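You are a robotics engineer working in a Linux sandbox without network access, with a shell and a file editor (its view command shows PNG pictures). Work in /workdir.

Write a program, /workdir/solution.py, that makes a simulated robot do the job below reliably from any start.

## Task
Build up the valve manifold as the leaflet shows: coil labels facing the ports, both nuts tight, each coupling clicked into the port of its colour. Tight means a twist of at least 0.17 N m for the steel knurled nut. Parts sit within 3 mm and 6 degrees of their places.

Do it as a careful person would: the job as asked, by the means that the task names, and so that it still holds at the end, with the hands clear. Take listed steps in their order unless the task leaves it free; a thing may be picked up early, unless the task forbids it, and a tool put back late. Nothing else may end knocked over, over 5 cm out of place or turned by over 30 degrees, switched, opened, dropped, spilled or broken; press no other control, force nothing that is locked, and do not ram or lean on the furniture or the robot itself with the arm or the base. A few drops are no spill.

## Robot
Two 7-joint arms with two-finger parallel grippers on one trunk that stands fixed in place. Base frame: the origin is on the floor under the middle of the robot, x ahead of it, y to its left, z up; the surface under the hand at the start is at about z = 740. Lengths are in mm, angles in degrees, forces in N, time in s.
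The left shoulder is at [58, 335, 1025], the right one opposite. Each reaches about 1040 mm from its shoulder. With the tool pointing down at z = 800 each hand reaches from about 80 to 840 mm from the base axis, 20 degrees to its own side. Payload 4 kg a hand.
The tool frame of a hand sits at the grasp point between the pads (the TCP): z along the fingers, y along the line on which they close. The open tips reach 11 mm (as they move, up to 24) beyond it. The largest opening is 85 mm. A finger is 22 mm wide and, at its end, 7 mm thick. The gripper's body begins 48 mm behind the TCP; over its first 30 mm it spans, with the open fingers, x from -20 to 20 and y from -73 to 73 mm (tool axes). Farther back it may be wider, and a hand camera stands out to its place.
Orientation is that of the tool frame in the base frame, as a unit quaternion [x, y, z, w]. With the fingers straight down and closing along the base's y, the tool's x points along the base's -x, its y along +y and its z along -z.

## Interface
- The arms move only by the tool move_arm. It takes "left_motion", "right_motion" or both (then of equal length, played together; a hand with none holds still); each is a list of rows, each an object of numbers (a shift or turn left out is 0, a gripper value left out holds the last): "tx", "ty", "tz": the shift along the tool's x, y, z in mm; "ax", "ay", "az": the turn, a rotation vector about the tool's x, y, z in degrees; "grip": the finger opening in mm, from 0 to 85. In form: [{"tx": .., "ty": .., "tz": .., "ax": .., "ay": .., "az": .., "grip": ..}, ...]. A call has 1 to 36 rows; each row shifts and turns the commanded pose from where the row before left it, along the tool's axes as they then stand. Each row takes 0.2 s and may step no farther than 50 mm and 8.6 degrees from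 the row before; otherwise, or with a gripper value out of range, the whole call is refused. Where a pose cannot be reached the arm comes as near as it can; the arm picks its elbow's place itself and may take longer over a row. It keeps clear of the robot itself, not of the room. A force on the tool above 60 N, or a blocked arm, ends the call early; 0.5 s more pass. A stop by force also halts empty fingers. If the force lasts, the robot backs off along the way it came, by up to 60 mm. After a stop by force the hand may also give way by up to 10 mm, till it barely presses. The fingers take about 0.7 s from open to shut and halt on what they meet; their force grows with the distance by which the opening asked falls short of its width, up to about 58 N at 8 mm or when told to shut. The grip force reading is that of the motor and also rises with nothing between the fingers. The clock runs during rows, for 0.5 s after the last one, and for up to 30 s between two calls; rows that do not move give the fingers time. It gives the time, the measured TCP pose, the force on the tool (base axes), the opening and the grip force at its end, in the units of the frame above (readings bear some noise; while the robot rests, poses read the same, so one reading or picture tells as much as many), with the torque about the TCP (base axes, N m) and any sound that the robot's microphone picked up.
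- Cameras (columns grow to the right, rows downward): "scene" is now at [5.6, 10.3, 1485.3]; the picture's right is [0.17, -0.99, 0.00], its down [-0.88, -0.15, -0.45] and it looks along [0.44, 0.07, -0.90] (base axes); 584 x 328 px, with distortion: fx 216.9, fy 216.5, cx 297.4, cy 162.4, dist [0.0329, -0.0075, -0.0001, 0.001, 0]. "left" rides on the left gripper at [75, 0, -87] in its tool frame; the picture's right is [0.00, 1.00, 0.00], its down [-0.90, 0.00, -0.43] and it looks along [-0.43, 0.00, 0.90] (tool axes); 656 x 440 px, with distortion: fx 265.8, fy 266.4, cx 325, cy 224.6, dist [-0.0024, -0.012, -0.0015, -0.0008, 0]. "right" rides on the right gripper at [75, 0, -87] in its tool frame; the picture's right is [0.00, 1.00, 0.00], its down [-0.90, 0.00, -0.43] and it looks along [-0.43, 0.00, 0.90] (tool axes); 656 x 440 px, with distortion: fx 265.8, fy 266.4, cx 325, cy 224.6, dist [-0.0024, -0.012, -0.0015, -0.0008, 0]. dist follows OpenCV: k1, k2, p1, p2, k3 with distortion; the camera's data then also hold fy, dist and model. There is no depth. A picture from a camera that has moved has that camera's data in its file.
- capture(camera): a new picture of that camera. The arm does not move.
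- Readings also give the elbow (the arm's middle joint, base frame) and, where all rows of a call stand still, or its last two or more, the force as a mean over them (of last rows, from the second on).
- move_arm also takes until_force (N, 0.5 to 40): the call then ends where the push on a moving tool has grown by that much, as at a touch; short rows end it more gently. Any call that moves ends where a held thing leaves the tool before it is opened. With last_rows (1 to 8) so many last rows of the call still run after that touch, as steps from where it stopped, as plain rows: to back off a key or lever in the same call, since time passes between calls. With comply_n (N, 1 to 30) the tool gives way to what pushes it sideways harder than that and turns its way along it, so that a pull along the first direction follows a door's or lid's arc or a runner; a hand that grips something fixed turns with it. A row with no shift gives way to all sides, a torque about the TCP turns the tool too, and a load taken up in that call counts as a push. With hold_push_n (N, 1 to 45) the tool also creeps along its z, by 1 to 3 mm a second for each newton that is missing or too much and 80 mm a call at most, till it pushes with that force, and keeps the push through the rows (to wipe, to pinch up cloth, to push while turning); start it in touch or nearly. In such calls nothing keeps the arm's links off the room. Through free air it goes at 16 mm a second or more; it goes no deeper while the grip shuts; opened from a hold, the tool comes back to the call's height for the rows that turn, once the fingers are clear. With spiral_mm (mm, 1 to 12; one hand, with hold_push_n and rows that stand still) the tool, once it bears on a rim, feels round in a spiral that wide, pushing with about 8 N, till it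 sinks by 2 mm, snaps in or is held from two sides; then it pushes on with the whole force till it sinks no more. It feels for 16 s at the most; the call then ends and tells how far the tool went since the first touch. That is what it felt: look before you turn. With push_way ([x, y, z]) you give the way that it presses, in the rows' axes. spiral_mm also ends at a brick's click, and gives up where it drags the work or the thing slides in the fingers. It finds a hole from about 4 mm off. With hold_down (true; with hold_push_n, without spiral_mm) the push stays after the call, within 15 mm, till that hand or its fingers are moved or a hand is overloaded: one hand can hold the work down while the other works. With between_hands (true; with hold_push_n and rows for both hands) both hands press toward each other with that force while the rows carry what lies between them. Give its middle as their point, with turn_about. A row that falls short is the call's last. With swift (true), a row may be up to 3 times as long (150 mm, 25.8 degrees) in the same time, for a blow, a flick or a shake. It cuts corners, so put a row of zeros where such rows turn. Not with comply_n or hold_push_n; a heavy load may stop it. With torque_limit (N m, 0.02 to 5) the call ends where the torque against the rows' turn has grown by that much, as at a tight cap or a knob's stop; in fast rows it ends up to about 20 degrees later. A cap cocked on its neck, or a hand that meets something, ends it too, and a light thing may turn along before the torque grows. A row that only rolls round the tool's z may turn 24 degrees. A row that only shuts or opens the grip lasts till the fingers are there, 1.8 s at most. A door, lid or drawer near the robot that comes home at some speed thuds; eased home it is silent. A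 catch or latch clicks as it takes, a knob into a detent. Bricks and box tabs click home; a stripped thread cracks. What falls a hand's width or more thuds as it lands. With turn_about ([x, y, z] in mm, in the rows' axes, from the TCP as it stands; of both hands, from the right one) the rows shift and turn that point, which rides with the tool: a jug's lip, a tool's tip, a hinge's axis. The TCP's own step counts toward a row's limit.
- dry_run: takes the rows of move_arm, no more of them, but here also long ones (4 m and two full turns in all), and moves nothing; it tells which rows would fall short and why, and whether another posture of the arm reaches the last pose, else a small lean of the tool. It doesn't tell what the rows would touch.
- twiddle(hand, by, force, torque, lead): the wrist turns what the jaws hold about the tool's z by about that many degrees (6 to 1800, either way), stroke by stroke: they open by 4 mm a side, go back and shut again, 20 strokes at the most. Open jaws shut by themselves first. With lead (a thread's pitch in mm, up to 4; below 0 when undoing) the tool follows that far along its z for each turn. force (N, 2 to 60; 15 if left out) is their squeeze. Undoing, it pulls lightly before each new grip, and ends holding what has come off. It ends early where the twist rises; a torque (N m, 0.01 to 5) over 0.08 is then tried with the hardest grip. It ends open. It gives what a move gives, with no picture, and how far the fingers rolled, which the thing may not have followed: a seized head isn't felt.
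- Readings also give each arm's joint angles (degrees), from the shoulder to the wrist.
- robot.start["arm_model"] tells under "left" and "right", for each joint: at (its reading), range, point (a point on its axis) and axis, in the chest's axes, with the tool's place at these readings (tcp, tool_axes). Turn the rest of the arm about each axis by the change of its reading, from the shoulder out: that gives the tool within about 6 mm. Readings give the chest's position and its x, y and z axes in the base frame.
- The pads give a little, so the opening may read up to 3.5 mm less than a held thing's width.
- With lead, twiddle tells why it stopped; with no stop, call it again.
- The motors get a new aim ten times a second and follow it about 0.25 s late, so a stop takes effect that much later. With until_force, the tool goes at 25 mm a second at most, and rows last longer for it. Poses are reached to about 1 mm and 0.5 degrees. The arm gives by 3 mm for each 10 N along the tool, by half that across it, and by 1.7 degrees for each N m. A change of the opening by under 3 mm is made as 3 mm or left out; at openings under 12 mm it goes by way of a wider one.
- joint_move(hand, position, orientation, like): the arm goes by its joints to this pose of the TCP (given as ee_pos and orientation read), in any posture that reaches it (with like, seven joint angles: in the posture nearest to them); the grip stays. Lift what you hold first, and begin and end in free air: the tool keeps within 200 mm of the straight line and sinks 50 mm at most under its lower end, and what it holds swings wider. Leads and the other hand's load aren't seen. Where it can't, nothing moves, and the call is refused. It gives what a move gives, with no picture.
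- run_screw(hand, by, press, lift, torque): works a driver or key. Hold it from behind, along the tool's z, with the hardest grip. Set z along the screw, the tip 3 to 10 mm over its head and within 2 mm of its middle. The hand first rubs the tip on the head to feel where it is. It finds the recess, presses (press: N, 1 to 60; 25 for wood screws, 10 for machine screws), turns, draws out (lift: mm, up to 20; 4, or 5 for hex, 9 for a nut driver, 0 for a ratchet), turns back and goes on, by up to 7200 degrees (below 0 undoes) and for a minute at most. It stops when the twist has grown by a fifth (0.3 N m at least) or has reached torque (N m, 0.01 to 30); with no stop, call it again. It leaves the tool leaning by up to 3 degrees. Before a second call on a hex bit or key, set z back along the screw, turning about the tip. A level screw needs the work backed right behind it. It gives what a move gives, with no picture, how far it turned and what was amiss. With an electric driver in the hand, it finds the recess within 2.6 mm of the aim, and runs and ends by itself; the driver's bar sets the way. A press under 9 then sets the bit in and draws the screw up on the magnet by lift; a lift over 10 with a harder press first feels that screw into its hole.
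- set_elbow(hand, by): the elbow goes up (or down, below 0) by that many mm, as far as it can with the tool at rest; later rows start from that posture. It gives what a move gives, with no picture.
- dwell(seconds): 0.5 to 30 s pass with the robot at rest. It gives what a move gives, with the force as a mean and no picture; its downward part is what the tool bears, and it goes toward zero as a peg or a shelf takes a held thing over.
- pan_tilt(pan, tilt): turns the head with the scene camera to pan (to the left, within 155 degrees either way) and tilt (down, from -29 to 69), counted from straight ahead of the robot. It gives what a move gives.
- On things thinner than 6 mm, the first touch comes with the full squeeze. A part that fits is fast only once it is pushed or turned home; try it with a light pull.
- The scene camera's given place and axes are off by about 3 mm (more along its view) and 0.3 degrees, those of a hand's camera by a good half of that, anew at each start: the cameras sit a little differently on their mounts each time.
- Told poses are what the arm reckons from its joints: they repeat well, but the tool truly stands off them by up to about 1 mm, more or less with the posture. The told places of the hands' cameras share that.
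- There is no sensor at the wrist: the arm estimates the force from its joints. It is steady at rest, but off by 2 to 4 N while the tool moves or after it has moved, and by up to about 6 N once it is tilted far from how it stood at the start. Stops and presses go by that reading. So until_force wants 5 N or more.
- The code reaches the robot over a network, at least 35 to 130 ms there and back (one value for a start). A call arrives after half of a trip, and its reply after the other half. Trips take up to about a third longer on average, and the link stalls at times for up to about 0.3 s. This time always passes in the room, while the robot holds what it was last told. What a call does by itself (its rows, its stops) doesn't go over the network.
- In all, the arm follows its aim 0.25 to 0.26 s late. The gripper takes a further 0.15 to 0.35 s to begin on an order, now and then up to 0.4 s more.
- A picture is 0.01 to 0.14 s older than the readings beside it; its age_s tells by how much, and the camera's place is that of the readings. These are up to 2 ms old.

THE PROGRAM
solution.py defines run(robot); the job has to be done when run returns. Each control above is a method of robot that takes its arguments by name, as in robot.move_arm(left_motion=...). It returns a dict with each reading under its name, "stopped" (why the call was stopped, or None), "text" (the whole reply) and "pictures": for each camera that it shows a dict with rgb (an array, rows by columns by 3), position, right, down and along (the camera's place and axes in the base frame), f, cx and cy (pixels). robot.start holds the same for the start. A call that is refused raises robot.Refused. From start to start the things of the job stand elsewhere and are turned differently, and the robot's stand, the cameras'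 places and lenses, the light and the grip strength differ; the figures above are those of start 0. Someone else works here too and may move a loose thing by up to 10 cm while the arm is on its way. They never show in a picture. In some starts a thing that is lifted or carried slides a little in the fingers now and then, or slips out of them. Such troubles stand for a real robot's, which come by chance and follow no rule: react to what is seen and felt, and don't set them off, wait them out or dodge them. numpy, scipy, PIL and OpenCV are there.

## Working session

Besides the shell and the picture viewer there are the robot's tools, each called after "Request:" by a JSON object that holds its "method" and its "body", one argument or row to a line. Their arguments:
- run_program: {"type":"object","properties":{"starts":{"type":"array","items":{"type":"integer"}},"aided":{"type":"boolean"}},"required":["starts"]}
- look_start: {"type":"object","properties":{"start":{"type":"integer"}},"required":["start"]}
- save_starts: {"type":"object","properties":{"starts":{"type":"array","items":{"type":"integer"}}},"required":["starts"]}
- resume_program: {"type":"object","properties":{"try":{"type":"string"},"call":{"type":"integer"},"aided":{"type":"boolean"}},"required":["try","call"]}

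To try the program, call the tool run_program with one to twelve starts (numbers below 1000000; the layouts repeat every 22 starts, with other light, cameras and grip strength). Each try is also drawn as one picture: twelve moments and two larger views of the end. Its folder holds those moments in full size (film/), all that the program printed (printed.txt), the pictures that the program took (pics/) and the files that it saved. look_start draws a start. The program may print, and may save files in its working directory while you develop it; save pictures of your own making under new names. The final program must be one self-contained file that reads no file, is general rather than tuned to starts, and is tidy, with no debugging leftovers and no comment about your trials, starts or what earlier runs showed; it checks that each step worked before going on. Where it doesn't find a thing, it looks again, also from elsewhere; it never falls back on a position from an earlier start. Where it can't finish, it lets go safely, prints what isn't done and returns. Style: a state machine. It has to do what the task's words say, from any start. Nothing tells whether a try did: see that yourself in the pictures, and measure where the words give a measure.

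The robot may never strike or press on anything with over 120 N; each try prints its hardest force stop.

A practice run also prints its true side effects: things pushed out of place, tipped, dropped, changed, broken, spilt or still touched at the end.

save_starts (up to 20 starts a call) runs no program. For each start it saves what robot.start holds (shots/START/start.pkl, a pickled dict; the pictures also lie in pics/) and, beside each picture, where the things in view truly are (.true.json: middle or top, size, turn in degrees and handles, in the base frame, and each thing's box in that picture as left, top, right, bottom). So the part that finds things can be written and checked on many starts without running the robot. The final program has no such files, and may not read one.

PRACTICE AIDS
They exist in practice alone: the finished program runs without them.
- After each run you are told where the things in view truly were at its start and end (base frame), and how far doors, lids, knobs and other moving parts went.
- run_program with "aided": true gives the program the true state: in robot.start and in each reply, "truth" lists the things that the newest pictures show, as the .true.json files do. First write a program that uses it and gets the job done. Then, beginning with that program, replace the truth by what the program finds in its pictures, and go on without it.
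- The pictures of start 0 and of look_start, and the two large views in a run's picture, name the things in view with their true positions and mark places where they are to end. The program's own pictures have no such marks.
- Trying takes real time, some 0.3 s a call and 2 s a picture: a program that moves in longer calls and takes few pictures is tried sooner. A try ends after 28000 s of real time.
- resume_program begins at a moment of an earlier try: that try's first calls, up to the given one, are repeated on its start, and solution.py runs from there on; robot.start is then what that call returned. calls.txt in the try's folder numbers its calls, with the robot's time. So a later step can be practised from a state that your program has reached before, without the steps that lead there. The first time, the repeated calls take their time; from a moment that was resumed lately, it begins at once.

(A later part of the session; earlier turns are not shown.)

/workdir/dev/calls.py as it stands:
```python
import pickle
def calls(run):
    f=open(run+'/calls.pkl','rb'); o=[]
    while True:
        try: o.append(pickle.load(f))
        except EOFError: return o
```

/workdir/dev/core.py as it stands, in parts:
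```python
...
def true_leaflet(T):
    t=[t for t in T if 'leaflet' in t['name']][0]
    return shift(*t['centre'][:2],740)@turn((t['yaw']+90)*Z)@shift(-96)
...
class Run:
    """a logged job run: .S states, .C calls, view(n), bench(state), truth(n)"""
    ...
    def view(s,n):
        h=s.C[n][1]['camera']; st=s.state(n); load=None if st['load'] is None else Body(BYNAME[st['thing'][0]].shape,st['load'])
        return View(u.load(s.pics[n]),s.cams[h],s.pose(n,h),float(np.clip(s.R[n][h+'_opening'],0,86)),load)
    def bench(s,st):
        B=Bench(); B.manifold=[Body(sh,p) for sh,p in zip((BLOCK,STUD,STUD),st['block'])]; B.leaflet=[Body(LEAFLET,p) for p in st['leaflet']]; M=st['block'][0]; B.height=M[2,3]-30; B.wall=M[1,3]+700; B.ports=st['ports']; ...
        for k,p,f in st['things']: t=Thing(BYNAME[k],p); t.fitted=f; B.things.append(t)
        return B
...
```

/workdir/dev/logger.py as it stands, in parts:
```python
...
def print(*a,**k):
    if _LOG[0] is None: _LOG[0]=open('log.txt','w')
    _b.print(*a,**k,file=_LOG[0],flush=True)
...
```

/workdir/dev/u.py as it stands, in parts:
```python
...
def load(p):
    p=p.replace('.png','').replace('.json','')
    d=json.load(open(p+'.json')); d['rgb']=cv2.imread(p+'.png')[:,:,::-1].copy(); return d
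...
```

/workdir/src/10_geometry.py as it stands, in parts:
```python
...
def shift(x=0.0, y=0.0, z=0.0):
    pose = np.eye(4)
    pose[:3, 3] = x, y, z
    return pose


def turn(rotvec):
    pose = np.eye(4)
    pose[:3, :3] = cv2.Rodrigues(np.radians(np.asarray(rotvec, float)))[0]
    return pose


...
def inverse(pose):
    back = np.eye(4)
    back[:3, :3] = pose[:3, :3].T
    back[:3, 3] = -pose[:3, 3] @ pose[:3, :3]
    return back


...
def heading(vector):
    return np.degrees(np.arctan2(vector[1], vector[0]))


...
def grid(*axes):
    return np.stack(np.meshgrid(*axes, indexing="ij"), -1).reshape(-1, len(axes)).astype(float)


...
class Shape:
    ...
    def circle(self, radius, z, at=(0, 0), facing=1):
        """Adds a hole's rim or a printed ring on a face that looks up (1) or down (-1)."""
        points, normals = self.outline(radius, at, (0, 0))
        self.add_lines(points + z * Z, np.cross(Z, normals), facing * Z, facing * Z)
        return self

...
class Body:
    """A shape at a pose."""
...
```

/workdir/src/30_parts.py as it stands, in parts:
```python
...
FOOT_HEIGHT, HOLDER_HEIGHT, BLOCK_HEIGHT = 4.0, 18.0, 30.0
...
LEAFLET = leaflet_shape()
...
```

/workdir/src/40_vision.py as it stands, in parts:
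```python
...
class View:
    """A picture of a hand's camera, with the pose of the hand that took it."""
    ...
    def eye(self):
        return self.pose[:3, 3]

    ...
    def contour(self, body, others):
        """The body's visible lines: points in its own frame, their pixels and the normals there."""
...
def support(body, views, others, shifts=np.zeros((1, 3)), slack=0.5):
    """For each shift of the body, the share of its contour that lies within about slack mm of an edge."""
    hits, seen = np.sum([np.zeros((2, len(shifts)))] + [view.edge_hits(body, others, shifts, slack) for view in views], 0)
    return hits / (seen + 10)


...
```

```bash
cd /workdir; cat src/40_vision.py
```

```text
# ---------------------------------------------------------------- pictures and model fitting

EDGE_WAYS = 8
BENCH_SPOTS = grid(np.arange(350, 850, 20), np.arange(-650, 320, 20), [740])
COLOURS = {     # least and most of: hue, saturation and brightness with the bench as white, and mm to the next edge
    "red": ((-20, 0.35, 0.15, 0), (15, 1, 9, 999)),
    "green": ((100, 0.25, 0.15, 0), (165, 1, 9, 999)),
    "blue": ((200, 0.38, 0.15, 0), (245, 1, 9, 999)),
    "brass": ((28, 0.35, 0.15, 0), (58, 1, 9, 999)),
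    "slate": ((195, 0.1, 0.2, 0), (245, 0.38, 9, 999)),
    "black": ((-60, 0, 0, 0), (300, 0.4, 0.48, 999)),
    "steel": ((-60, 0, 0, 0), (300, 0.2, 9, 7))}


def rows_and_columns(pixels):
    return np.intp(pixels.imag + 0.5), np.intp(pixels.real + 0.5)


def sample(picture, pixels):
    return cv2.remap(picture, np.float32(pixels.real), np.float32(pixels.imag), cv2.INTER_LINEAR, borderMode=cv2.BORDER_REPLICATE)


class View:
    """A picture of a hand's camera, with the pose of the hand that took it."""

    def __init__(self, picture, camera, tool, opening, load=None):
        self.camera, self.tool, self.rgb = camera, tool, np.ascontiguousarray(picture["rgb"], np.uint8)
        self.focal = np.array([picture["f"], picture.get("fy", picture["f"])])
        self.centre = complex(picture["cx"], picture["cy"])
        self.lens = np.asarray(picture.get("dist", np.zeros(5)), float)
        self.hand = [Body(finger_shape(round(opening)), tool)]          # and what it holds
        if load:
            self.hand.append(Body(load.shape, tool @ load.pose))
        self.known = ()             # bodies whose edges don't count

    def without(self, bodies):
        """The same view, less the edges that these bodies account for."""
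        view = copy(self)
        view.known = list(bodies)
        vars(view).pop("edge_distances", None)
        return view

    @property
    def pose(self):
        return self.tool @ self.camera.pose

    @property
    def eye(self):
        return self.pose[:3, 3]

    @cached_property
    def smooth(self):
        return cv2.GaussianBlur(self.rgb.astype(np.float32), (0, 0), 0.8)

    @cached_property
    def grey(self):
        """The colour of the bench in this picture, whatever the camera's cast."""
        samples = self.smooth[::4, ::4].reshape(-1, 3)
        on_bench = self.smooth[rows_and_columns(self.project(BENCH_SPOTS[self.unhidden(BENCH_SPOTS, ())]))]
        balanced = samples / (np.median(on_bench if len(on_bench) else samples, 0) + 1)
        brightness = balanced.mean(1)
        plain = (brightness > 0.35 * np.percentile(brightness, 80)) & (np.ptp(balanced, axis=1) < 0.2 * brightness)
        return np.median(samples[plain] if plain.any() else samples, 0) + 1

    @cached_property
    def edge_distances(self):
        """For each direction of edges, how far each pixel is from one, in quarter pixels."""
        dx, dy = cv2.Sobel(self.smooth, cv2.CV_32F, 1, 0), cv2.Sobel(self.smooth, cv2.CV_32F, 0, 1)
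        xx, yy, xy = (np.einsum("ijk,ijk->ij", a, b) for a, b in ((dx, dx), (dy, dy), (dx, dy)))
        strength = np.sqrt(xx + yy)
        strength *= 20 / max(np.median(strength[::3, ::3]), 5)
        way = np.arctan2(*(cv2.GaussianBlur(part, (0, 0), 0.7) for part in (2 * xy, xx - yy))) / 2
        edges = cv2.Canny(np.int16(strength * np.cos(way)), np.int16(strength * np.sin(way)), 40, 80, L2gradient=True)
        for body in self.known:
            radius = round(1.5 + 1.2 * self.scale(body.middle))
            for row, column in zip(*rows_and_columns(self.contour(body, self.known)[1])):
                cv2.circle(edges, (int(column), int(row)), radius, 0, cv2.FILLED)
        blanks = ((edges == 0) | (np.abs(np.cos(way - k * np.pi / EDGE_WAYS)) < 0.92) for k in range(EDGE_WAYS))
        return np.uint8([np.minimum(255, 4 * cv2.distanceTransform(np.uint8(blank), cv2.DIST_L2, 3)) for blank in blanks])

    def project(self, points):
        """The pixels of points, as complex numbers: column + row * j."""
        back = inverse(self.pose)
        x, y, depth = back[:3, :3] @ points.reshape(-1, 3).T + back[:3, 3:]
        depth = np.maximum(depth, 0.5 * np.hypot(x, y))
        x, y = x / depth, y / depth
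        k1, k2, p1, p2, k3 = self.lens
        r2 = x * x + y * y
        bend = 1 + r2 * (k1 + r2 * (k2 + r2 * k3)) + 2 * p1 * y + 2 * p2 * x
        pixels = (x * bend + p2 * r2) * self.focal[0] + (y * bend + p1 * r2) * (1j * self.focal[1]) + self.centre
        return pixels.reshape(points.shape[:-1])

    def scale(self, point):
        """Pixels per mm at the point."""
        return self.focal[0] / max(50, apply(inverse(self.pose), point)[2])

    def within(self, pixels, border=4):
        row, column = np.divide(self.rgb.shape[:2], 2)
        return (np.abs(pixels.real - column) < column - border) & (np.abs(pixels.imag - row) < row - border)

    def unhidden(self, points, others, but=None):
        """Which points are in the picture, and behind neither the hand nor the other bodies."""
        seen, eye = self.within(self.project(points)), self.eye
        for body in (*self.hand, *others):
            if body is not but and seen.any():
                seen[seen] = ~body.hides(points[seen], eye)
        return seen

    def colours(self, points):
        """For each colour, at which points the picture has it."""
        rows, columns = rows_and_columns(self.project(points))
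        hue, saturation, brightness = cv2.cvtColor(self.smooth[None, rows, columns] / self.grey, cv2.COLOR_RGB2HSV)[0].T
        to_edge = self.edge_distances.min(0)[rows, columns] / 4 * norm(points - self.eye, axis=1) / self.focal[0]
        looks = np.stack([(hue + 60) % 360 - 60, saturation, brightness, to_edge])
        return np.array([((looks >= np.c_[list(least)]) & (looks <= np.c_[list(most)])).all(0) for least, most in COLOURS.values()])

    def contour(self, body, others):
        """The body's visible lines: points in its own frame, their pixels and the normals there."""
        local, tangents = body.shape.contour(apply(inverse(body.pose), self.eye))
        seen = self.unhidden(apply(body.pose, local), others, but=body)
        local, tangents = local[seen], tangents[seen]
        pixels = self.project(apply(body.pose, local))
        along = self.project(apply(body.pose, local + 0.2 * tangents)) - pixels
        return local, pixels, 1j * np.exp(1j * np.angle(along))

    def shows(self, body, others):
        """Whether most of the body is in sight."""
        return self.within(self.project(body.middle), 20) and self.unhidden(apply(body.pose, body.shape.skin), others).mean() > 0.7

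    def edge_hits(self, body, others, shifts, slack):
        """For each shift of the body, how many points of its contour lie on edges, and how many are in view."""
        local, _, normals = self.contour(body, others)
        stride = 1 + len(local) // 80 if len(shifts) > 1 else 1
        pixels = self.project(apply(body.pose, local[::stride]) + shifts[:, None])
        ways = np.intp(np.round(np.angle(normals[::stride]) * EDGE_WAYS / np.pi)) % EDGE_WAYS
        seen = self.within(pixels)
        miss = self.edge_distances[(ways, *rows_and_columns(pixels * seen))] / (4 * np.hypot(2, slack * self.scale(body.middle)))
        weights = 1 / np.sqrt(np.bincount(ways)[ways] + 3)          # long straight sides don't outvote the ends
        weights *= len(local) / (weights.sum() + 1e-9)
        return (seen * np.maximum(0, 1 - miss * miss)) @ weights, seen @ weights

    def nearest_edges(self, pixels, normals, reach):
        """For each contour point, the offset of the edge that goes best with it, and a weight."""
        offsets = np.arange(-reach - 1, reach + 1.1, 0.5)
        spots = pixels[:, None] + normals[:, None] * np.add.outer((-1.5j, 0, 1.5j), offsets).ravel()
        values = sample(self.smooth, spots).reshape(len(pixels), 3, len(offsets), 3).mean(1)
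        strength, offsets = norm(values[:, 2:] - values[:, :-2], axis=2), offsets[2:-2]
        before, here, after = strength[:, :-2], strength[:, 1:-1], strength[:, 2:]
        merit = (here >= before) * (here > after) * np.sqrt(here) * np.exp(-(offsets / reach) ** 2)
        pick = np.arange(len(pixels)), merit.argmax(1)
        bend = np.minimum(before[pick] - 2 * here[pick] + after[pick], -1e-6)
        found = offsets[pick[1]] + np.clip(0.25 * (before[pick] - after[pick]) / bend, -0.25, 0.25)
        return found, (merit[pick] > 0) * here[pick] ** 2 / (here[pick] ** 2 + 5.0 ** 2)


def has_slid(view):
    """Whether the part in the hand shows clearly off the place where it was gripped."""
    load, slides = view.hand[1], np.arange(-6, 6.1, 0.5)
    across = unit(np.cross(view.tool[:3, 1], load.middle - view.eye))
    scores = support(load, [view], (), np.outer(slides, across))
    return scores.max() > scores[np.abs(slides) <= 1].max() + 0.15


def best_views(views, point, others, count=6):
    """The nearest views that have the point in plain sight."""
    clear = [view for view in views if view.within(view.project(point), 15) and view.unhidden(point[None], others)[0]]
    return sorted(clear, key=lambda view: norm(view.eye - point))[:count]


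def support(body, views, others, shifts=np.zeros((1, 3)), slack=0.5):
    """For each shift of the body, the share of its contour that lies within about slack mm of an edge."""
    hits, seen = np.sum([np.zeros((2, len(shifts)))] + [view.edge_hits(body, others, shifts, slack) for view in views], 0)
    return hits / (seen + 10)


def sharpness(body, views, others):
    """The share of the body's contour that lies on edges to within a part of a pixel."""
    contours = [(view, *view.contour(body, others)[1:]) for view in views]
    found = [view.nearest_edges(pixels, normals, 2) for view, pixels, normals in contours if len(pixels)]
    offsets, weights = np.hstack(found + [np.zeros((2, 5))])
    return (weights * np.exp(-(offsets / 0.7) ** 2)).mean()


def strokes(text, width):
    """How much ink a centred line of print, so many half mm wide, has at each half mm across a coil's label."""
    sheet = cv2.putText(np.zeros((60, 200), np.uint8), text, (10, 45), cv2.FONT_HERSHEY_SIMPLEX, 1.2, 255, 4)
    ink = cv2.resize(np.trim_zeros(sheet.mean(0)), (1, width), interpolation=cv2.INTER_AREA)
    return np.pad(ink.ravel(), (37 - width) // 2)


def lettering(coil, view, others):
    """From -1 to 1, how surely the view shows a coil's label with "COIL" at the top and "8 W" at the foot."""
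    points = apply(coil.pose, grid(np.arange(-18, 18.1, 0.5), [-18], np.arange(-3, 39.1, 0.5)))
    face = sample(np.float32(view.rgb.mean(2)), view.project(points).reshape(73, -1))
    blank = np.pad(np.ones((45, 50), np.float32), 6)
    _, fit, _, (z, x) = cv2.minMaxLoc(cv2.matchTemplate(face, blank, cv2.TM_CCOEFF_NORMED))
    if fit < 0.6 or not view.unhidden(apply(coil.pose, grid((-8, 8), [-19.5], (12, 26))), [coil, *others]).all():
        return 0.0
    label = face[x + 10:x + 47, z + 6:z + 56]
    return np.corrcoef(label[::-1, 7:17].mean(1) - label[:, 34:44].mean(1), strokes("COIL", 33) - strokes("8 W", 25)[::-1])[0, 1]


def colour_shares(points, views, others):
    """For each colour and point, the share of the views that show it there, the near ones counting most."""
    votes, voters = np.zeros((len(COLOURS), len(points))), np.zeros(len(points))
    for view in views:
        seen = view.unhidden(points, others)
        if seen.any():
            weight = (300 / norm(points[seen] - view.eye, axis=1)) ** 2
            votes[:, seen] += weight * view.colours(points[seen])
            voters[seen] += weight
    return dict(zip(COLOURS, votes / (voters + 0.1)))


class Play:
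    """The freedom of some bodies to move as one: likely shifts and turns along the axes of a frame."""

    def __init__(self, bodies, frame, spread):
        self.bodies, self.frame = bodies, frame
        self.ways = np.diag(spread)[np.nonzero(spread)]
        self.poses = [inverse(frame) @ body.pose for body in bodies]

    def take_up(self, amounts):
        moved = self.frame @ twist(amounts @ self.ways)
        for body, pose in zip(self.bodies, self.poses):
            body.pose = moved @ pose


def adjust(plays, sightings, others, reaches):
    """Takes up the plays till, for each sighting (view, body), the body's contour lies on the picture's edges."""
    ends = np.cumsum([len(play.ways) for play in plays])
    amounts = np.zeros(ends[-1])

    def motion(amounts):
        for play, share in zip(plays, np.split(amounts, ends)):
            play.take_up(share)
        return np.concatenate([((view.project(apply(body.pose, local)) - pixels) / normals).real
                               for view, body, local, pixels, normals in contours])

    for reach in reaches:
        contours = [(view, body, *view.contour(body, others)) for view, body in sightings]
        contours = [contour for contour in contours if len(contour[-1])]
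        if not contours:
            return
        wanted, trust = np.hstack([view.nearest_edges(pixels, normals, reach) for view, _, _, pixels, normals in contours])
        rates = np.stack([motion(amounts + 0.01 * way) / 0.01 for way in np.eye(len(amounts))], 1)
        step = np.zeros(len(amounts))
        for scale in np.geomspace(reach, 0.4 + reach / 5, 6):
            weighted = rates.T * trust / (1 + ((wanted - rates @ step) / scale) ** 2) ** 2
            step = np.linalg.solve(weighted @ rates + np.eye(len(step)), weighted @ wanted - amounts)
        amounts += step
        motion(amounts)
```

```bash
cd /workdir; sed -n 88,104p src/30_parts.py; cat > dev/t_leaf.py <<'E'
from core import *
for run in sys.argv[1:]:
    R=Run(run); st=[s for s in R.S if s['things']][0]; B=R.bench(st)
    m=B.manifold[0].pose
    old=[ (inverse(m)@l.pose)[:3,3].round(0).tolist()+[round(heading((inverse(m)@l.pose)[:3,0]))] for l in B.leaflet]
    V=[R.view(c) for c in R.caps[:18]]
    middle = m @ shift(215, 0, -BLOCK_HEIGHT)
    near = sorted(V, key=lambda view: norm((view.eye - middle[:3, 3]) * (1, 0.5, 1)))[:10]
    shifts, found = grid(np.arange(-100, 101, 3), np.arange(-160, 161, 5), [0]), []
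    for spin in np.arange(-21, 21.1, 1.5):
        leaflet = Body(LEAFLET, middle @ turn(spin * Z))
        scores = support(leaflet, near, (), shifts, slack=3)
        found.append((scores.max(), Body(LEAFLET, shift(*shifts[scores.argmax()]) @ leaflet.pose)))
    s,l=max(found,key=lambda e:e[0]); r=inverse(m)@l.pose
    print(run[-3:],m[:2,3].round(0),round(heading(m[:3,0]),1),old,'score %.2f'%s,r[:2,3].round(0),round(heading(r[:3,0])))
E
python3 dev/t_leaf.py 022_start219 023_start219 023_start153 023_start131
```

```text
def tube_shape():
    return Shape().post(10.9, (0, 5), bevel=0.3).post(7.3, (5, 50), bevel=0.6, rims=(1,))


def nut_shape():
    return Shape().post(7, (0, 5.5), rims=(-1,)).post(11.7, (5.5, 17), bevel=0.3).circle(3, 17).circle(3, 0, facing=-1)


def coupling_shape():
    shape = Shape(1.5).post(4, (0.5, 12), bevel=0.4, rims=(-1,)).post(8, (12, 33.3), bevel=0.3)
    return shape.post(2.8, (33.3, 38.7), rims=()).post(3.4, (38.7, 41.7), rims=(-1,)).post(2.8, (41.7, 44.8), rims=(1,))


BLOCK = block_shape()
STUD = Shape(2.5).post(5.4, (0, 34.5)).post(3, (34.5, 58), bevel=0.3, rims=(1,))
LEAFLET = leaflet_shape()
HOLDER_POCKETS = grid((-48, 0, 48), (-22, 22), (5,))
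219 [ 717. -211.] 0.0 [[217.0, -35.0, -30.0, 7]] score 0.76 [217. -35.] 7
219 [ 717. -211.] 0.0 [[217.0, 40.0, -30.0, -6]] score 0.73 [217.  40.] -6
153 [ 717. -210.] -0.0 [[211.0, 30.0, -30.0, 1]] score 0.74 [211.  30.] 1
131 [ 717. -211.] -0.2 [[214.0, -10.0, -30.0, 7]] score 0.77 [214. -10.] 7
```

```bash
cd /workdir; grep -n "def leaflet_shape" -A12 src/30_parts.py; grep -n "def draw\|def overlay\|^def \|^class " dev/core.py; cat >> dev/t_leaf.py <<'E'
    if len(sys.argv)<=3:
        ims=[]
        for v in near[:3]:
            im=v.rgb[...,::-1].copy()
            for p in v.contour(l,())[1]: cv2.circle(im,(int(p.real),int(p.imag)),1,(0,0,255),-1)
            ims.append(im[:260])
        cv2.imwrite(f'view/leaf_{run}.png',np.hstack(ims))
E
python3 dev/t_leaf.py 022_start219 023_start219; python3 -c "
import cv2,numpy as np
cv2.imwrite('view/leaf.png',np.vstack([cv2.imread(f'view/leaf_02{i}_start219.png') for i in (2,3)]))"
```

```text
74:def leaflet_shape():
75-    """The leaflet on its stand, from the middle of its lower edge; it leans back along x."""
76-    shape = Shape(6.0).prism(*[[(0, y, 0), (148, y, 264), (195, y, 0)] for y in (-210, 210)])
77-    slope = unit(np.array([148, 0, 262]))
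78-    for inset in (0, 8):            # the sheet's edge and the printed frame
79-        shape.polygon([2 * Z + (150 + up * (150 - inset)) * slope + side * (210 - inset) * Y
80-                       for up, side in ((-1, -1), (-1, 1), (1, 1), (1, -1))], Z - 2 * X)
81-    return shape
82-
83-
84-def plunger_shape():
85-    return Shape(1.5).post(4, (0, 2.5), rims=()).post(4.9, (2.5, 36), bevel=0.4, rims=(-1,)).circle(4.1, 36)
86-
8:class Cam:
10:def old_views(run):
19:def draw(v,bodies,sc=3,crop=True,others=(),pad=14,gamma=1):
28:def dimfit(model,x0,views,sig,reaches=(6,4,3,2,2),verbose=True):
63:def load_run(run,upto=10**9):
83:def true_things(T):
93:def true_leaflet(T):
97:def cached(runs=RUNS):
106:def states(run):
112:class Run:
219 [ 717. -211.] 0.0 [[217.0, -35.0, -30.0, 7]] score 0.76 [217. -35.] 7
219 [ 717. -211.] 0.0 [[217.0, 40.0, -30.0, -6]] score 0.73 [217.  40.] -6
```

View /workdir/view/leaf.png

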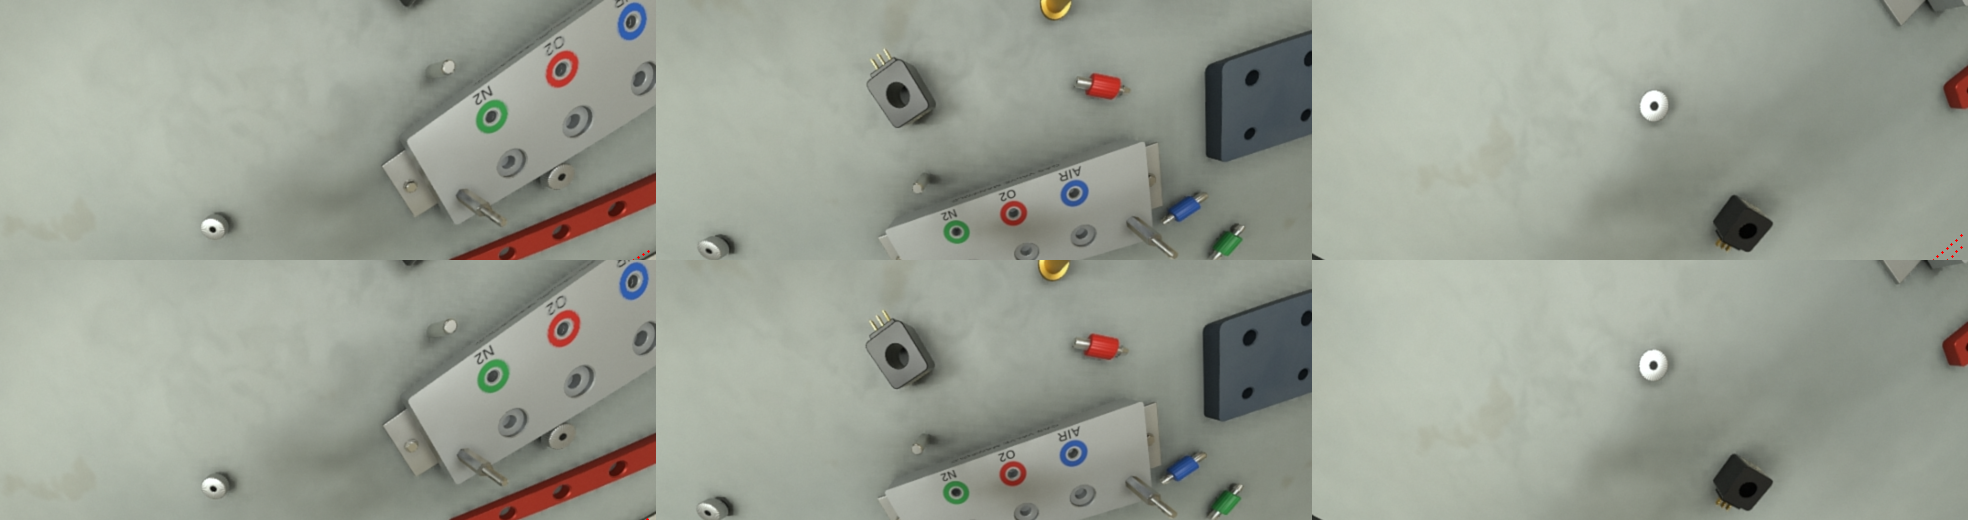

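```bash
cd /workdir; sed -n 83,140p dev/core.py; python3 - <<'E'
import json,glob
for n in (0,2,21):
    for f in glob.glob(f'shots/{n}/pics/*scene*.true.json'):
        j=json.load(open(f)); j=j if isinstance(j,list) else j['things']
        print(n,[t for t in j if 'leaf' in t['name'] or 'stand' in t['name']])
E
```

```text
def true_things(T):
    out=[]
    for t in T:
        k=TRUE_KINDS.get(t['name'])
        if k is None: continue
        c=t['centre']
        if t['tilt']>45: P=shift(c[0],c[1],740)@turn((t['yaw']+180)*Z)@[r for r in k.rests if abs(r[2,2])<.5][0]
        else: P=shift(c[0],c[1],t['foot_top_z'][0])@turn(t['yaw']*Z)@shift(0,-6.5*(k is COIL))
        out.append(Thing(k,P))
    return out
def true_leaflet(T):
    t=[t for t in T if 'leaflet' in t['name']][0]
    return shift(*t['centre'][:2],740)@turn((t['yaw']+90)*Z)@shift(-96)
RUNS=(0,2,3,5,7,9,10,11,12,18,20,21)
def cached(runs=RUNS):
    for run,m,mp,lp in pickle.load(open('/workdir/dev/cache.pkl','rb')):
        if run not in runs: continue
        V,c,T=load_run(f'runs/014_start{run}')
        for h in c: c[h].pose=m[h]
        B=Bench(); B.rejected=[]; B.manifold=[Body(BLOCK,mp)]+[Body(STUD,mp@shift(y=y)) for y in STUDS]; B.leaflet=[Body(LEAFLET,lp)]; B.height=mp[2,3]-30; B.wall=mp[1,3]+700; B.ports=dict(blue=54.,red=0.,green=-54.)
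        th=true_things(T)
        for t in th: t.pose=shift(z=B.height-740)@t.pose
        yield run,V,B,th
def states(run):
    f=open(run+'/states.pkl','rb'); o=[]
    while True:
        try: o.append(pickle.load(f))
        except (EOFError,pickle.UnpicklingError): return o
BYNAME={k.name:k for k in KINDS}
class Run:
    """a logged job run: .S states, .C calls, view(n), bench(state), truth(n)"""
    def __init__(s,run):
        s.run=run if '/' in run else 'runs/'+run; s.C=calls(s.run); s.S=states(s.run)
        pics=sorted([p for p in glob.glob(f'{s.run}/pics/*.png') if '/000_' not in p],key=lambda p:int(p.split('/')[-1].split('_')[0]))
        s.caps=[n for n,c in enumerate(s.C) if c[0]=='capture']; s.pics=dict(zip(s.caps,pics))
        s.cams={h:Body(None,p) for h,p in s.S[-1]['cams'].items()}; s.R=[]; R={}
        for c in s.C: R={**R,**c[2]}; s.R.append(R)
    def pose(s,n,h):
        P=shift(*s.R[n][h+'_ee_pos']); P[:3,:3]=Rotation.from_quat(s.R[n][h+'_orientation']).as_matrix(); return P
    def state(s,n): return [x for x in s.S if x['n']<n][-1]
    def view(s,n):
        h=s.C[n][1]['camera']; st=s.state(n); load=None if st['load'] is None else Body(BYNAME[st['thing'][0]].shape,st['load'])
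        return View(u.load(s.pics[n]),s.cams[h],s.pose(n,h),float(np.clip(s.R[n][h+'_opening'],0,86)),load)
    def bench(s,st):
        B=Bench(); B.manifold=[Body(sh,p) for sh,p in zip((BLOCK,STUD,STUD),st['block'])]; B.leaflet=[Body(LEAFLET,p) for p in st['leaflet']]; M=st['block'][0]; B.height=M[2,3]-30; B.wall=M[1,3]+700; B.ports=st['ports']; B.area=M[:2, 3] + (-380, -520), M[:2, 3] + (260, 540)
        for k,p,f in st['things']: t=Thing(BYNAME[k],p); t.fitted=f; B.things.append(t)
        return B
    def truth(s,n,kind,near):
        T=[t for t in s.C[n][2].get('truth') or [] if TRUE_KINDS.get(t['name']) is kind]
        return min(T,key=lambda t:norm(np.subtract(t['centre'],near)),default=None)
0 []
2 []
21 []
```

```bash
cd /workdir; cat > dev/t_leaf2.py <<'E'
from core import *
for run in sys.argv[1:]:
    R=Run(run); st=[s for s in R.S if s['things']][0]; B=R.bench(st); m=B.manifold[0].pose
    T=[t for c in R.C for t in (c[2].get('truth') or []) if 'leaflet' in t['name']]
    f=lambda P:(inverse(m)@P)[:2,3].round(0).tolist()+[round(heading((inverse(m)@P)[:3,0]))]
    print(run,[f(l.pose) for l in B.leaflet], f(true_leaflet(T)) if T else None)
E
python3 dev/t_leaf2.py $(ls runs | grep -E "^(019|020|023)")
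```

```text
019_start101 [[223.0, -70.0, -3]] [219.0, -72.0, -3]
019_start102 [[235.0, 30.0, 2]] [232.0, 27.0, 1]
019_start103 [[205.0, 45.0, 3]] [204.0, 47.0, 2]
019_start104 [[223.0, 95.0, -4]] [223.0, 94.0, -5]
019_start105 [[172.0, -130.0, 3]] [172.0, -132.0, 1]
019_start107 [[214.0, 90.0, 0]] [212.0, 100.0, 1]
020_start111 [[211.0, 105.0, -8]] [209.0, 111.0, -8]
020_start112 [[235.0, 25.0, 3]] [233.0, 24.0, 2]
020_start114 [[193.0, 70.0, 6]] [189.0, 91.0, 5]
020_start116 [[196.0, -50.0, 9]] [194.0, -52.0, 8]
020_start118 [[208.0, -65.0, -3]] [208.0, -73.0, -2]
020_start122 [[223.0, -30.0, 6]] [220.0, -30.0, 5]
023_start131 [[214.0, -10.0, 7]] [210.0, 120.0, 2]
023_start133 [[208.0, 110.0, -7]] [209.0, 112.0, -8]
023_start136 [[193.0, 85.0, 6]] [190.0, 92.0, 5]
023_start139 [[181.0, 45.0, -10]] [180.0, 43.0, -10]
023_start142 [[190.0, -60.0, 6]] [189.0, -59.0, 5]
023_start153 [[211.0, 30.0, 1]] [210.0, 119.0, 2]
023_start215 [[172.0, -130.0, 0]] [171.0, -132.0, 1]
023_start219 [[217.0, 40.0, -6]] [210.0, 120.0, 2]
```

```bash
cd /workdir; grep -l leaflet shots/*/pics/*.true.json | wc -l; python3 - <<'E'
import json,glob
for f in glob.glob('shots/21/pics/*'): print(f)
j=json.load(open(glob.glob('shots/21/pics/*scene*.true.json')[0])); j=j if isinstance(j,list) else j['things']
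print([t['name'] for t in j])
print(json.load(open(glob.glob('shots/21/pics/*scene.json')[0])))
E
cat src/55_travel.py
```

```text
0
shots/21/pics/000_scene.png
shots/21/pics/000_left.json
shots/21/pics/000_left.png
shots/21/pics/000_scene.json
shots/21/pics/000_scene.true.json
shots/21/pics/000_right.true.json
shots/21/pics/000_right.png
shots/21/pics/000_left.true.json
shots/21/pics/000_right.json
['valve plunger', 'brass core tube', 'black solenoid coil', 'valve plunger', 'brass core tube', 'black solenoid coil', 'valve plunger', 'brass core tube', 'black solenoid coil', 'red clamp bar', 'blue outlet coupling', 'red outlet coupling', 'green outlet coupling', 'steel knurled nut', 'steel knurled nut', 'valve parts holder']
{'position': [18.4, -12.4, 1499.7], 'right': [-0.1643, -0.9864, 0.0], 'down': [-0.7738, 0.1289, -0.6202], 'along': [0.6117, -0.1019, -0.7845], 'f': 204.2, 'cx': 297.4, 'cy': 162.4, 'fy': 203.9, 'dist': [0.0329, -0.0075, -0.0001, 0.001, 0], 'model': 'radial', 'age_s': 0.035}
# ---------------------------------------------------------------- getting about

class Pilot:
    """Takes a hand from place to place, clear of what is on the bench, while the other one waits aside."""

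    HEADROOM = 20.0

    def __init__(self, arms, bench):
        self.arms, self.bench = arms, bench
        self.mark_lanes()

    def mark_lanes(self):
        """Keeps each arm off the other's berth, and the left one off the wall."""
        for arm in self.arms:
            arm.kinematics.lane = [-340, self.bench.wall - 90] if arm.side > 0 else [-850, 140]

    def berth(self, arm):
        """Where the hand waits."""
        place = (420, 350) if arm.side > 0 else (380, -590)
        return tool_pose((*place, self.bench.height + 270), 0 * Z, 150 * arm.side)

    def park(self, arm):
        if gap(arm.pose, self.berth(arm))[0] > 20:
            self.cross(arm, self.berth(arm))

    def travel(self, arm, pose, height=0.0, load=None, grip=None):
        """Brings the tool to that height over the pose, in a posture in which it can go on down.

        load is what it holds, as a body in the tool's frame."""
        for other in self.arms:
            if other is not arm:
                self.park(other)
        self.cross(arm, pose, height, load, grip)
        goal = shift(z=height) @ pose
        if max(gap(arm.pose, goal)) > 2.5:
            arm.move(goal)
        if max(gap(arm.pose, goal)) > 4:
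            raise Hitch(f"the {arm.name} hand falls short of its goal")

    def is_clear(self, arm, poses, load=None, margin=HEADROOM):
        carried = [Body(gripper_shape(OPEN if arm.opening > 55 else 55), np.eye(4)), Body(gripper_shape(10), np.eye(4))]
        obstacles = self.bench.obstacles()
        for pose, body in product(poses, carried + [load] * bool(load)):
            moved = Body(body.shape, pose @ body.pose)
            if moved.lowest < self.bench.height + margin or moved.clearance(obstacles, margin) < margin:
                return False
        return True

    def cross(self, arm, pose, height=0.0, load=None, grip=None):
        kinematics, goal = arm.kinematics, shift(z=height) @ pose
        strain, posture = kinematics.posture(pose)
        posture = kinematics.raised(posture, pose, height) if strain < 2 * MOST_STRAIN else None
        if posture is None:
            raise Hitch(f"the {arm.name} hand can't reach its goal")
        for route in self.routes(arm, goal, load):
            joints = kinematics.follow(arm.joints, route + straight(goal, pose, 20))
            if joints is not None and kinematics.strain(joints) < strain + 1:
                return arm.glide(route, grip=grip)
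        return self.change_posture(arm, goal, posture, load, grip)

    def routes(self, arm, goal, load):
        """Ways to the goal that rise no higher than need be: the hand spinning the short way, then the long way."""
        (lean, spin), (end_lean, end_spin) = lean_and_spin(arm.aim), lean_and_spin(goal)
        start, across = arm.aim[:3, 3], goal[:3, 3] - arm.aim[:3, 3]
        short = wrap(end_spin - spin)
        for swing in (short, short - 360 * np.sign(short)):
            count = int(max(norm(across) / (35 if load else 42), (abs(swing) + norm(end_lean - lean)) / ROW_TURN)) + 2
            line = [tool_pose(start + k * across, lean + k * (end_lean - lean), spin + k * swing)
                    for k in np.linspace(0, 1, count)]
            needs = [next((rise for rise in range(0, 300, 20) if self.is_clear(arm, [shift(z=rise) @ pose], load)), 300)
                     for pose in line[1:-1]]
            apart = np.abs(np.subtract.outer(range(count), range(count)))
            rises = ([0, *needs, 0] - 20 * np.maximum(0, apart - 1)).max(1)
            way = [arm.aim] + [shift(z=rise) @ pose for rise, pose in zip(rises, line)] + [goal]
            yield [pose for here, there in zip(way, way[1:]) for pose in straight(here, there, 48)]

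    def climb(self, arm, joints, pose):
        """The way up from a pose, and the joints at its top. A stretched arm is drawn in, a leaning hand is righted."""
        kinematics, way = arm.kinematics, [pose]
        while way[-1][2, 3] < self.bench.height + 230:
            pose = shift(z=20) @ way[-1]
            lean, spin = lean_and_spin(pose)
            steps = (pose, shift(*-12 * unit(kinematics.wrist(pose) * (1, 1, 0))) @ pose,
                     tool_pose(pose[:3, 3], unit(lean) * max(0, norm(lean) - 6), spin))
            options = [(kinematics.strain(after) + 0.2 * (step is not pose), after, step)
                       for step in steps for after in [kinematics.follow(joints, [step])] if after is not None]
            if not options:
                break
            _, joints, pose = min(options, key=lambda option: option[0])
            way.append(pose)
        return way, joints

    def change_posture(self, arm, goal, posture, load, grip):
        """Goes up, swings by the joints (past a pose near the shoulder if need be) and comes down."""
        up, first = self.climb(arm, arm.joints, arm.aim)
        down, last = self.climb(arm, posture, goal)
        near = tool_pose((440, 220 * arm.side, self.bench.height + 270), 0 * Z, 160 * arm.side)
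        arm.glide(up, grip=grip)
        sweep, _, places = map(np.array, zip(*map(arm.kinematics.forward, np.linspace(first, last, 25))))
        sag, stray = sweep[[0, -1], 2, 3].min() - sweep[:, 2, 3].min(), arm.kinematics.stray(places).max(1)
        if sag < 40 and stray.max() <= max(0, stray[0] + 3) and self.is_clear(arm, sweep, load):
            with suppress(Refusal):
                arm.swing(down[-1], last)
        if max(gap(arm.pose, down[-1])) > 10:
            arm.swing(near, arm.kinematics.posture(near)[1])
            arm.swing(down[-1], last)
        arm.glide(down[::-1])

    def vantage(self, arm, point, distance, spin=None):
        """The nearest and least leaning pose from which the arm's camera sees the point past its fingers, or None."""
        bearing = heading(point - arm.kinematics.shoulder)
        spin = bearing + 30 * arm.side if spin is None else spin
        for farther, lean in product((0, 30, 60), (0, 15, 30, 45)):
            facing = tool_pose(point, apply(turn(bearing * Z), -lean * Y), spin)
            pose = facing @ shift(*-MOUNT[:3, 3] - (distance + farther) * unit(Z - 0.27 * X))
            if arm.kinematics.posture(pose)[0] < 1.5 and self.is_clear(arm, [pose]):
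                return pose
        return None

    def tour(self, arm, poses):
        """Pictures from the poses, the nearest one next."""
        poses, views = [pose for pose in poses if pose is not None], []
        while poses:
            self.travel(arm, poses.pop(np.argmin([gap(arm.aim, pose)[0] for pose in poses])), grip=OPEN)
            views.append(arm.look())
        return views

    def look_over(self, points, distance=255.0):
        """Pictures of the points, each taken by the arm on its side."""
        return [view for arm in self.arms for view in
                self.tour(arm, [self.vantage(arm, point, distance) for point in points if (point[1] > 0) == (arm.side > 0)])]

    def look_round(self, thing, distance=160.0):
        """Four close pictures of a thing by one camera: two from either end, or from a coil's label and its back."""
        options, (axis, spread) = [], (thing.pose[:3, 1], 110) if thing.kind is COIL else (thing.pose[:3, 2], 75)
        for arm, half_turn in product(self.arms, (0, 180)):
            spin = half_turn + (heading(axis) + 90 if abs(axis[2]) < 0.9 else 45 * arm.side)
            points = thing.middle + apply(turn(spin * Z), grid((-10, 45), (-spread, spread), [0]))
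            poses = [self.vantage(arm, point, distance, spin) for point in points]
            cost = sum(20 if pose is None else arm.kinematics.posture(pose)[0] + (pose[2, 3] - thing.middle[2]) / 30
                       + gap(arm.aim, pose)[0] / 1000 for pose in poses)
            options.append((cost, arm, poses))
        return self.tour(*min(options, key=lambda option: option[0])[1:])
```

View /workdir/shots/21/pics/000_scene.png

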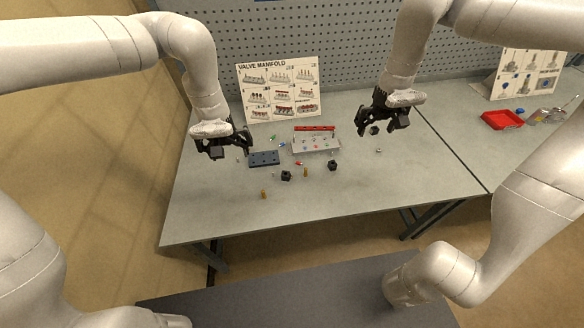

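```bash
cd /workdir; sed -n 1,60p src/50_arm.py; cat > dev/t_leaf.py <<'E'
from core import *
import os
if os.path.exists('dev/leaf.pkl'): TR=pickle.load(open('dev/leaf.pkl','rb'))
else:
    TR={}
    for d in sorted(glob.glob('runs/01[3-9]_*')+glob.glob('runs/02[03]_*')):
        n=int(d.split('start')[1])%22
        if n in TR: continue
        try: T=[t for c in calls(d) for t in (c[2].get('truth') or []) if 'leaflet' in t['name']]
        except Exception as e: continue
        if T: TR[n]=true_leaflet(T)
    pickle.dump(TR,open('dev/leaf.pkl','wb'))
def scene(run):
    p=u.load(glob.glob(f'runs/{run}/pics/000_scene.png')[0]); P=shift(*p['position']); P[:3,:3]=np.c_[p['right'],p['down'],p['along']]
    v=View(p,Body(None,np.eye(4)),P,85); v.hand=[]; return v
if __name__=='__main__':
  print(sorted(TR))
  for run in sys.argv[1:]:
    R=Run(run); st=[s for s in R.S if s['things']][0]; B=R.bench(st); n=int(run.split('start')[1])%22
    m=B.manifold[0].pose
    V=[R.view(c) for c in R.caps[:18]]
    middle = m @ shift(215, 0, -BLOCK_HEIGHT)
    near = sorted(V, key=lambda view: norm((view.eye - middle[:3, 3]) * (1, 0.5, 1)))[:10]
    shifts = grid(np.arange(-100, 101, 3), np.arange(-160, 161, 5), [0]); sv=scene(run); A=[];S=[];L=[]
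    for spin in np.arange(-21, 21.1, 1.5):
        leaflet = Body(LEAFLET, middle @ turn(spin * Z))
        A.append(support(leaflet, near, (), shifts, slack=3)); S.append(support(leaflet,[sv],(),shifts,slack=3)); L.append(leaflet.pose)
    A,S=np.array(A),np.array(S); out=[]
    for sc in (A,S,(A+S)/2):
        i,j=np.unravel_index(sc.argmax(),sc.shape); P=shift(*shifts[j])@L[i]; r=inverse(TR.get(n,m))@P
        out.append('%.2f [%4d %4d %3d]'%(sc.max(),*r[:2,3],heading(r[:3,0])))
    print(run[-3:],n,'T' if n in TR else '?',*out,flush=True)
E
ls runs/022_start219/pics | head -4; time python3 dev/t_leaf.py 022_start219 023_start219 023_start153 023_start131
```

```text
# ---------------------------------------------------------------- the arms

ROW_KEYS = ("tx", "ty", "tz", "ax", "ay", "az")
ROW_TURN = 8.2
MOST_ROWS = 36
MOST_STRAIN = 4.5
TOUCH = 12.0                        # N


class Hitch(Exception):
    """A step did not go as planned."""


class Refusal(Hitch):
    """The robot would not take a call."""


def lean_and_spin(pose):
    """A tool's orientation as a spin about the vertical followed by a lean (a level rotation vector)."""
    lean = unit(np.cross(-Z, pose[:3, 2])) * angle(-Z, pose[:3, 2])
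    return lean, heading((turn(-lean) @ pose @ DOWN)[:3, 0])


def tool_pose(position, lean, spin):
    return shift(*position) @ turn(lean) @ turn(spin * Z) @ DOWN


def straight(start, goal, step):
    """Poses along the straight way from start to goal, each at most one row from the last."""
    move, rotation = goal[:3, 3] - start[:3, 3], rotvec(inverse(start) @ goal)
    count = int(max(1, np.ceil(norm(move) / step), np.ceil(norm(rotation) / ROW_TURN)))
    return [shift(*move * k / count) @ start @ turn(rotation * k / count) for k in range(1, count + 1)]


class Kinematics:
    """Foresees an arm's postures. With all joints at zero it stands straight up; they twist and bend by turns."""

    SWIVELS = np.radians([0, -12, 12, -25, 25, -40, 40])[:, None]

    def __init__(self, model, chest):
        self.chest = chest
        self.at, self.limits, self.points, self.axes = (np.array(model[key], float)
                                                        for key in ("at", "range", "point", "axis"))
        self.limits[[3, 5], 0] = 8            # elbow and wrist stay bent
        self.tool = shift(*model["tcp"])
        self.tool[:3, :3] = Rotation.from_matrix(np.transpose(model["tool_axes"])).as_matrix()
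        self.shoulder = apply(chest, self.points[1])
        self.upper, self.fore, self.hand = norm(np.diff([*self.points[[1, 3, 5]], model["tcp"]], axis=0), axis=1)
        self.upright, rates, _ = self.forward(np.zeros(7))
        self.signs = np.sign(rates[3:].sum(0))
        self.lane = [-np.inf, np.inf]         # the range of y that elbow, wrist and tool keep to

    def forward(self, joints):
        """The tool's pose, its rates of change with the joints, and the places of elbow, wrist and tool."""
        frame, points, axes = self.chest, [], []
        for point, axis, change in zip(self.points, self.axes, joints - self.at):
            points.append(apply(frame, point))
            axes.append(frame[:3, :3] @ axis)
            link = turn(axis * change)
            link[:3, 3] = point - link[:3, :3] @ point
000_left.json
000_left.png
000_right.json
000_right.png
[0, 1, 2, 3, 4, 5, 6, 7, 8, 9, 10, 11, 12, 13, 14, 15, 16, 17, 18, 19, 20, 21]
219 21 T 0.76 [   1 -155   5] 0.77 [  -1   -4   0] 0.66 [  -4    0  -1]
219 21 T 0.73 [   4  -80  -7] 0.77 [  -4   -4   0] 0.65 [  -4    0  -1]
153 21 T 0.74 [  -2  -89   0] 0.71 [   0    0   0] 0.57 [   2 -124   6]
131 21 T 0.77 [   0 -130   5] 0.74 [  -4    0   0] 0.63 [   0 -130   5]
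real	0m9.036s
user	0m8.009s
sys	0m0.825s
```

```bash
cd /workdir; time python3 dev/t_leaf.py $(ls runs | grep -E "^(019|020|021|022)")
```

```text
[0, 1, 2, 3, 4, 5, 6, 7, 8, 9, 10, 11, 12, 13, 14, 15, 16, 17, 18, 19, 20, 21]
101 13 T 0.79 [   4    2   0] 0.58 [  10    2   2] 0.64 [   4    2   0]
102 14 T 0.85 [   3    2   0] 0.58 [   8  127   0] 0.67 [   3    2   0]
103 15 T 0.87 [   1   -2   1] 0.73 [   7    7   1] 0.74 [   4    7   1]
104 16 T 0.80 [   0    0   0] 0.65 [  15    1   2] 0.70 [   3    0   0]
105 17 T 0.69 [   0    1   1] 0.57 [  24    1   3] 0.58 [   0    6  -1]
107 19 T 0.77 [   1   -9  -1] 0.75 [  -1    5   0] 0.72 [  -1    5   0]
111 1 T 0.75 [   2   -5   0] 0.76 [   5   -5   3] 0.73 [   0   -1   0]
112 2 T 0.85 [   2    1   1] 0.67 [   5    6  -1] 0.73 [   2    1   0]
114 4 T 0.77 [   2  -21   1] 0.71 [   3   -1   0] 0.73 [   3   -1   0]
116 6 T 0.84 [   2    1   0] 0.65 [ -29    5   0] 0.72 [   2    1   0]
118 8 T 0.76 [   0    7   0] 0.55 [   0    7   3] 0.64 [   0   17   0]
122 12 T 0.92 [   2    0   1] 0.71 [   6    4   4] 0.78 [   2    0   2]
200 2 T 0.84 [  -3   -4   0] 0.70 [  14   -9   0] 0.73 [   0    0   0]
201 3 T 0.90 [   1    1   0] 0.65 [  -4   11   0] 0.72 [   1    1   0]
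202 4 T 0.78 [   2  -17   0] 0.68 [   0   17   0] 0.68 [   2   12   0]
203 5 T 0.94 [   1   -4   0] 0.70 [   4    0  -1] 0.81 [   1   -4   0]
204 6 T 0.80 [   1   -2   0] 0.66 [   5    1   1] 0.71 [   2    2   1]
205 7 T 0.80 [  -1  -23   1] 0.78 [   1   -2   0] 0.77 [   0    7   0]
206 8 T 0.77 [   3    7  -1] 0.65 [   6   12   0] 0.68 [   3   12   0]
207 9 T 0.76 [   1    2  -1] 0.68 [  -3    7   0] 0.70 [   0    7   0]
208 10 T 0.84 [   1    0   1] 0.65 [   4    0   1] 0.74 [   1    0   1]
209 11 T 0.86 [   4   -3   0] 0.66 [   6    1  -1] 0.74 [   4   -3   0]
210 12 T 0.93 [   2   -1   1] 0.68 [   0    4   0] 0.78 [   0    0   1]
211 13 T 0.77 [   3    0   0] 0.61 [  18    0   2] 0.64 [   3    0   0]
212 14 T 0.83 [   3    1   0] 0.72 [   6    1   0] 0.77 [   6    1   0]
213 15 T 0.85 [   1   -2   0] 0.66 [  10    7   0] 0.72 [   4    2   0]
214 16 T 0.80 [   2   -9   0] 0.65 [  -9   29 -11] 0.65 [  -1    0   1]
215 17 T 0.68 [   0    1  -1] 0.66 [   4    6  -2] 0.66 [   3    1   0]
216 18 T 0.79 [   2    0   1] 0.77 [   8   -1   0] 0.75 [   2    0   1]
217 19 T 0.76 [   2    1  -1] 0.68 [  23   10   3] 0.60 [   2   11   0]
218 20 T 0.70 [   4    0   0] 0.49 [  16    5   3] 0.57 [   4   10   0]
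219 21 T 0.76 [   1 -155   5] 0.77 [  -1   -4   0] 0.66 [  -4    0  -1]
220 0 T 0.90 [   2   -1   0] 0.55 [  16   19  -1] 0.63 [   2    8   0]
221 1 T 0.72 [   0   -7   0] 0.73 [  22    1   1] 0.67 [   4   -1   1]
222 2 T 0.87 [   1    0   0] 0.76 [   7    5   0] 0.79 [   1    0   0]
226 6 T 0.82 [   2    1   0] 0.64 [   1   -3   0] 0.71 [   1   -3   0]
real	1m45.302s
user	1m34.429s
sys	0m9.707s
```

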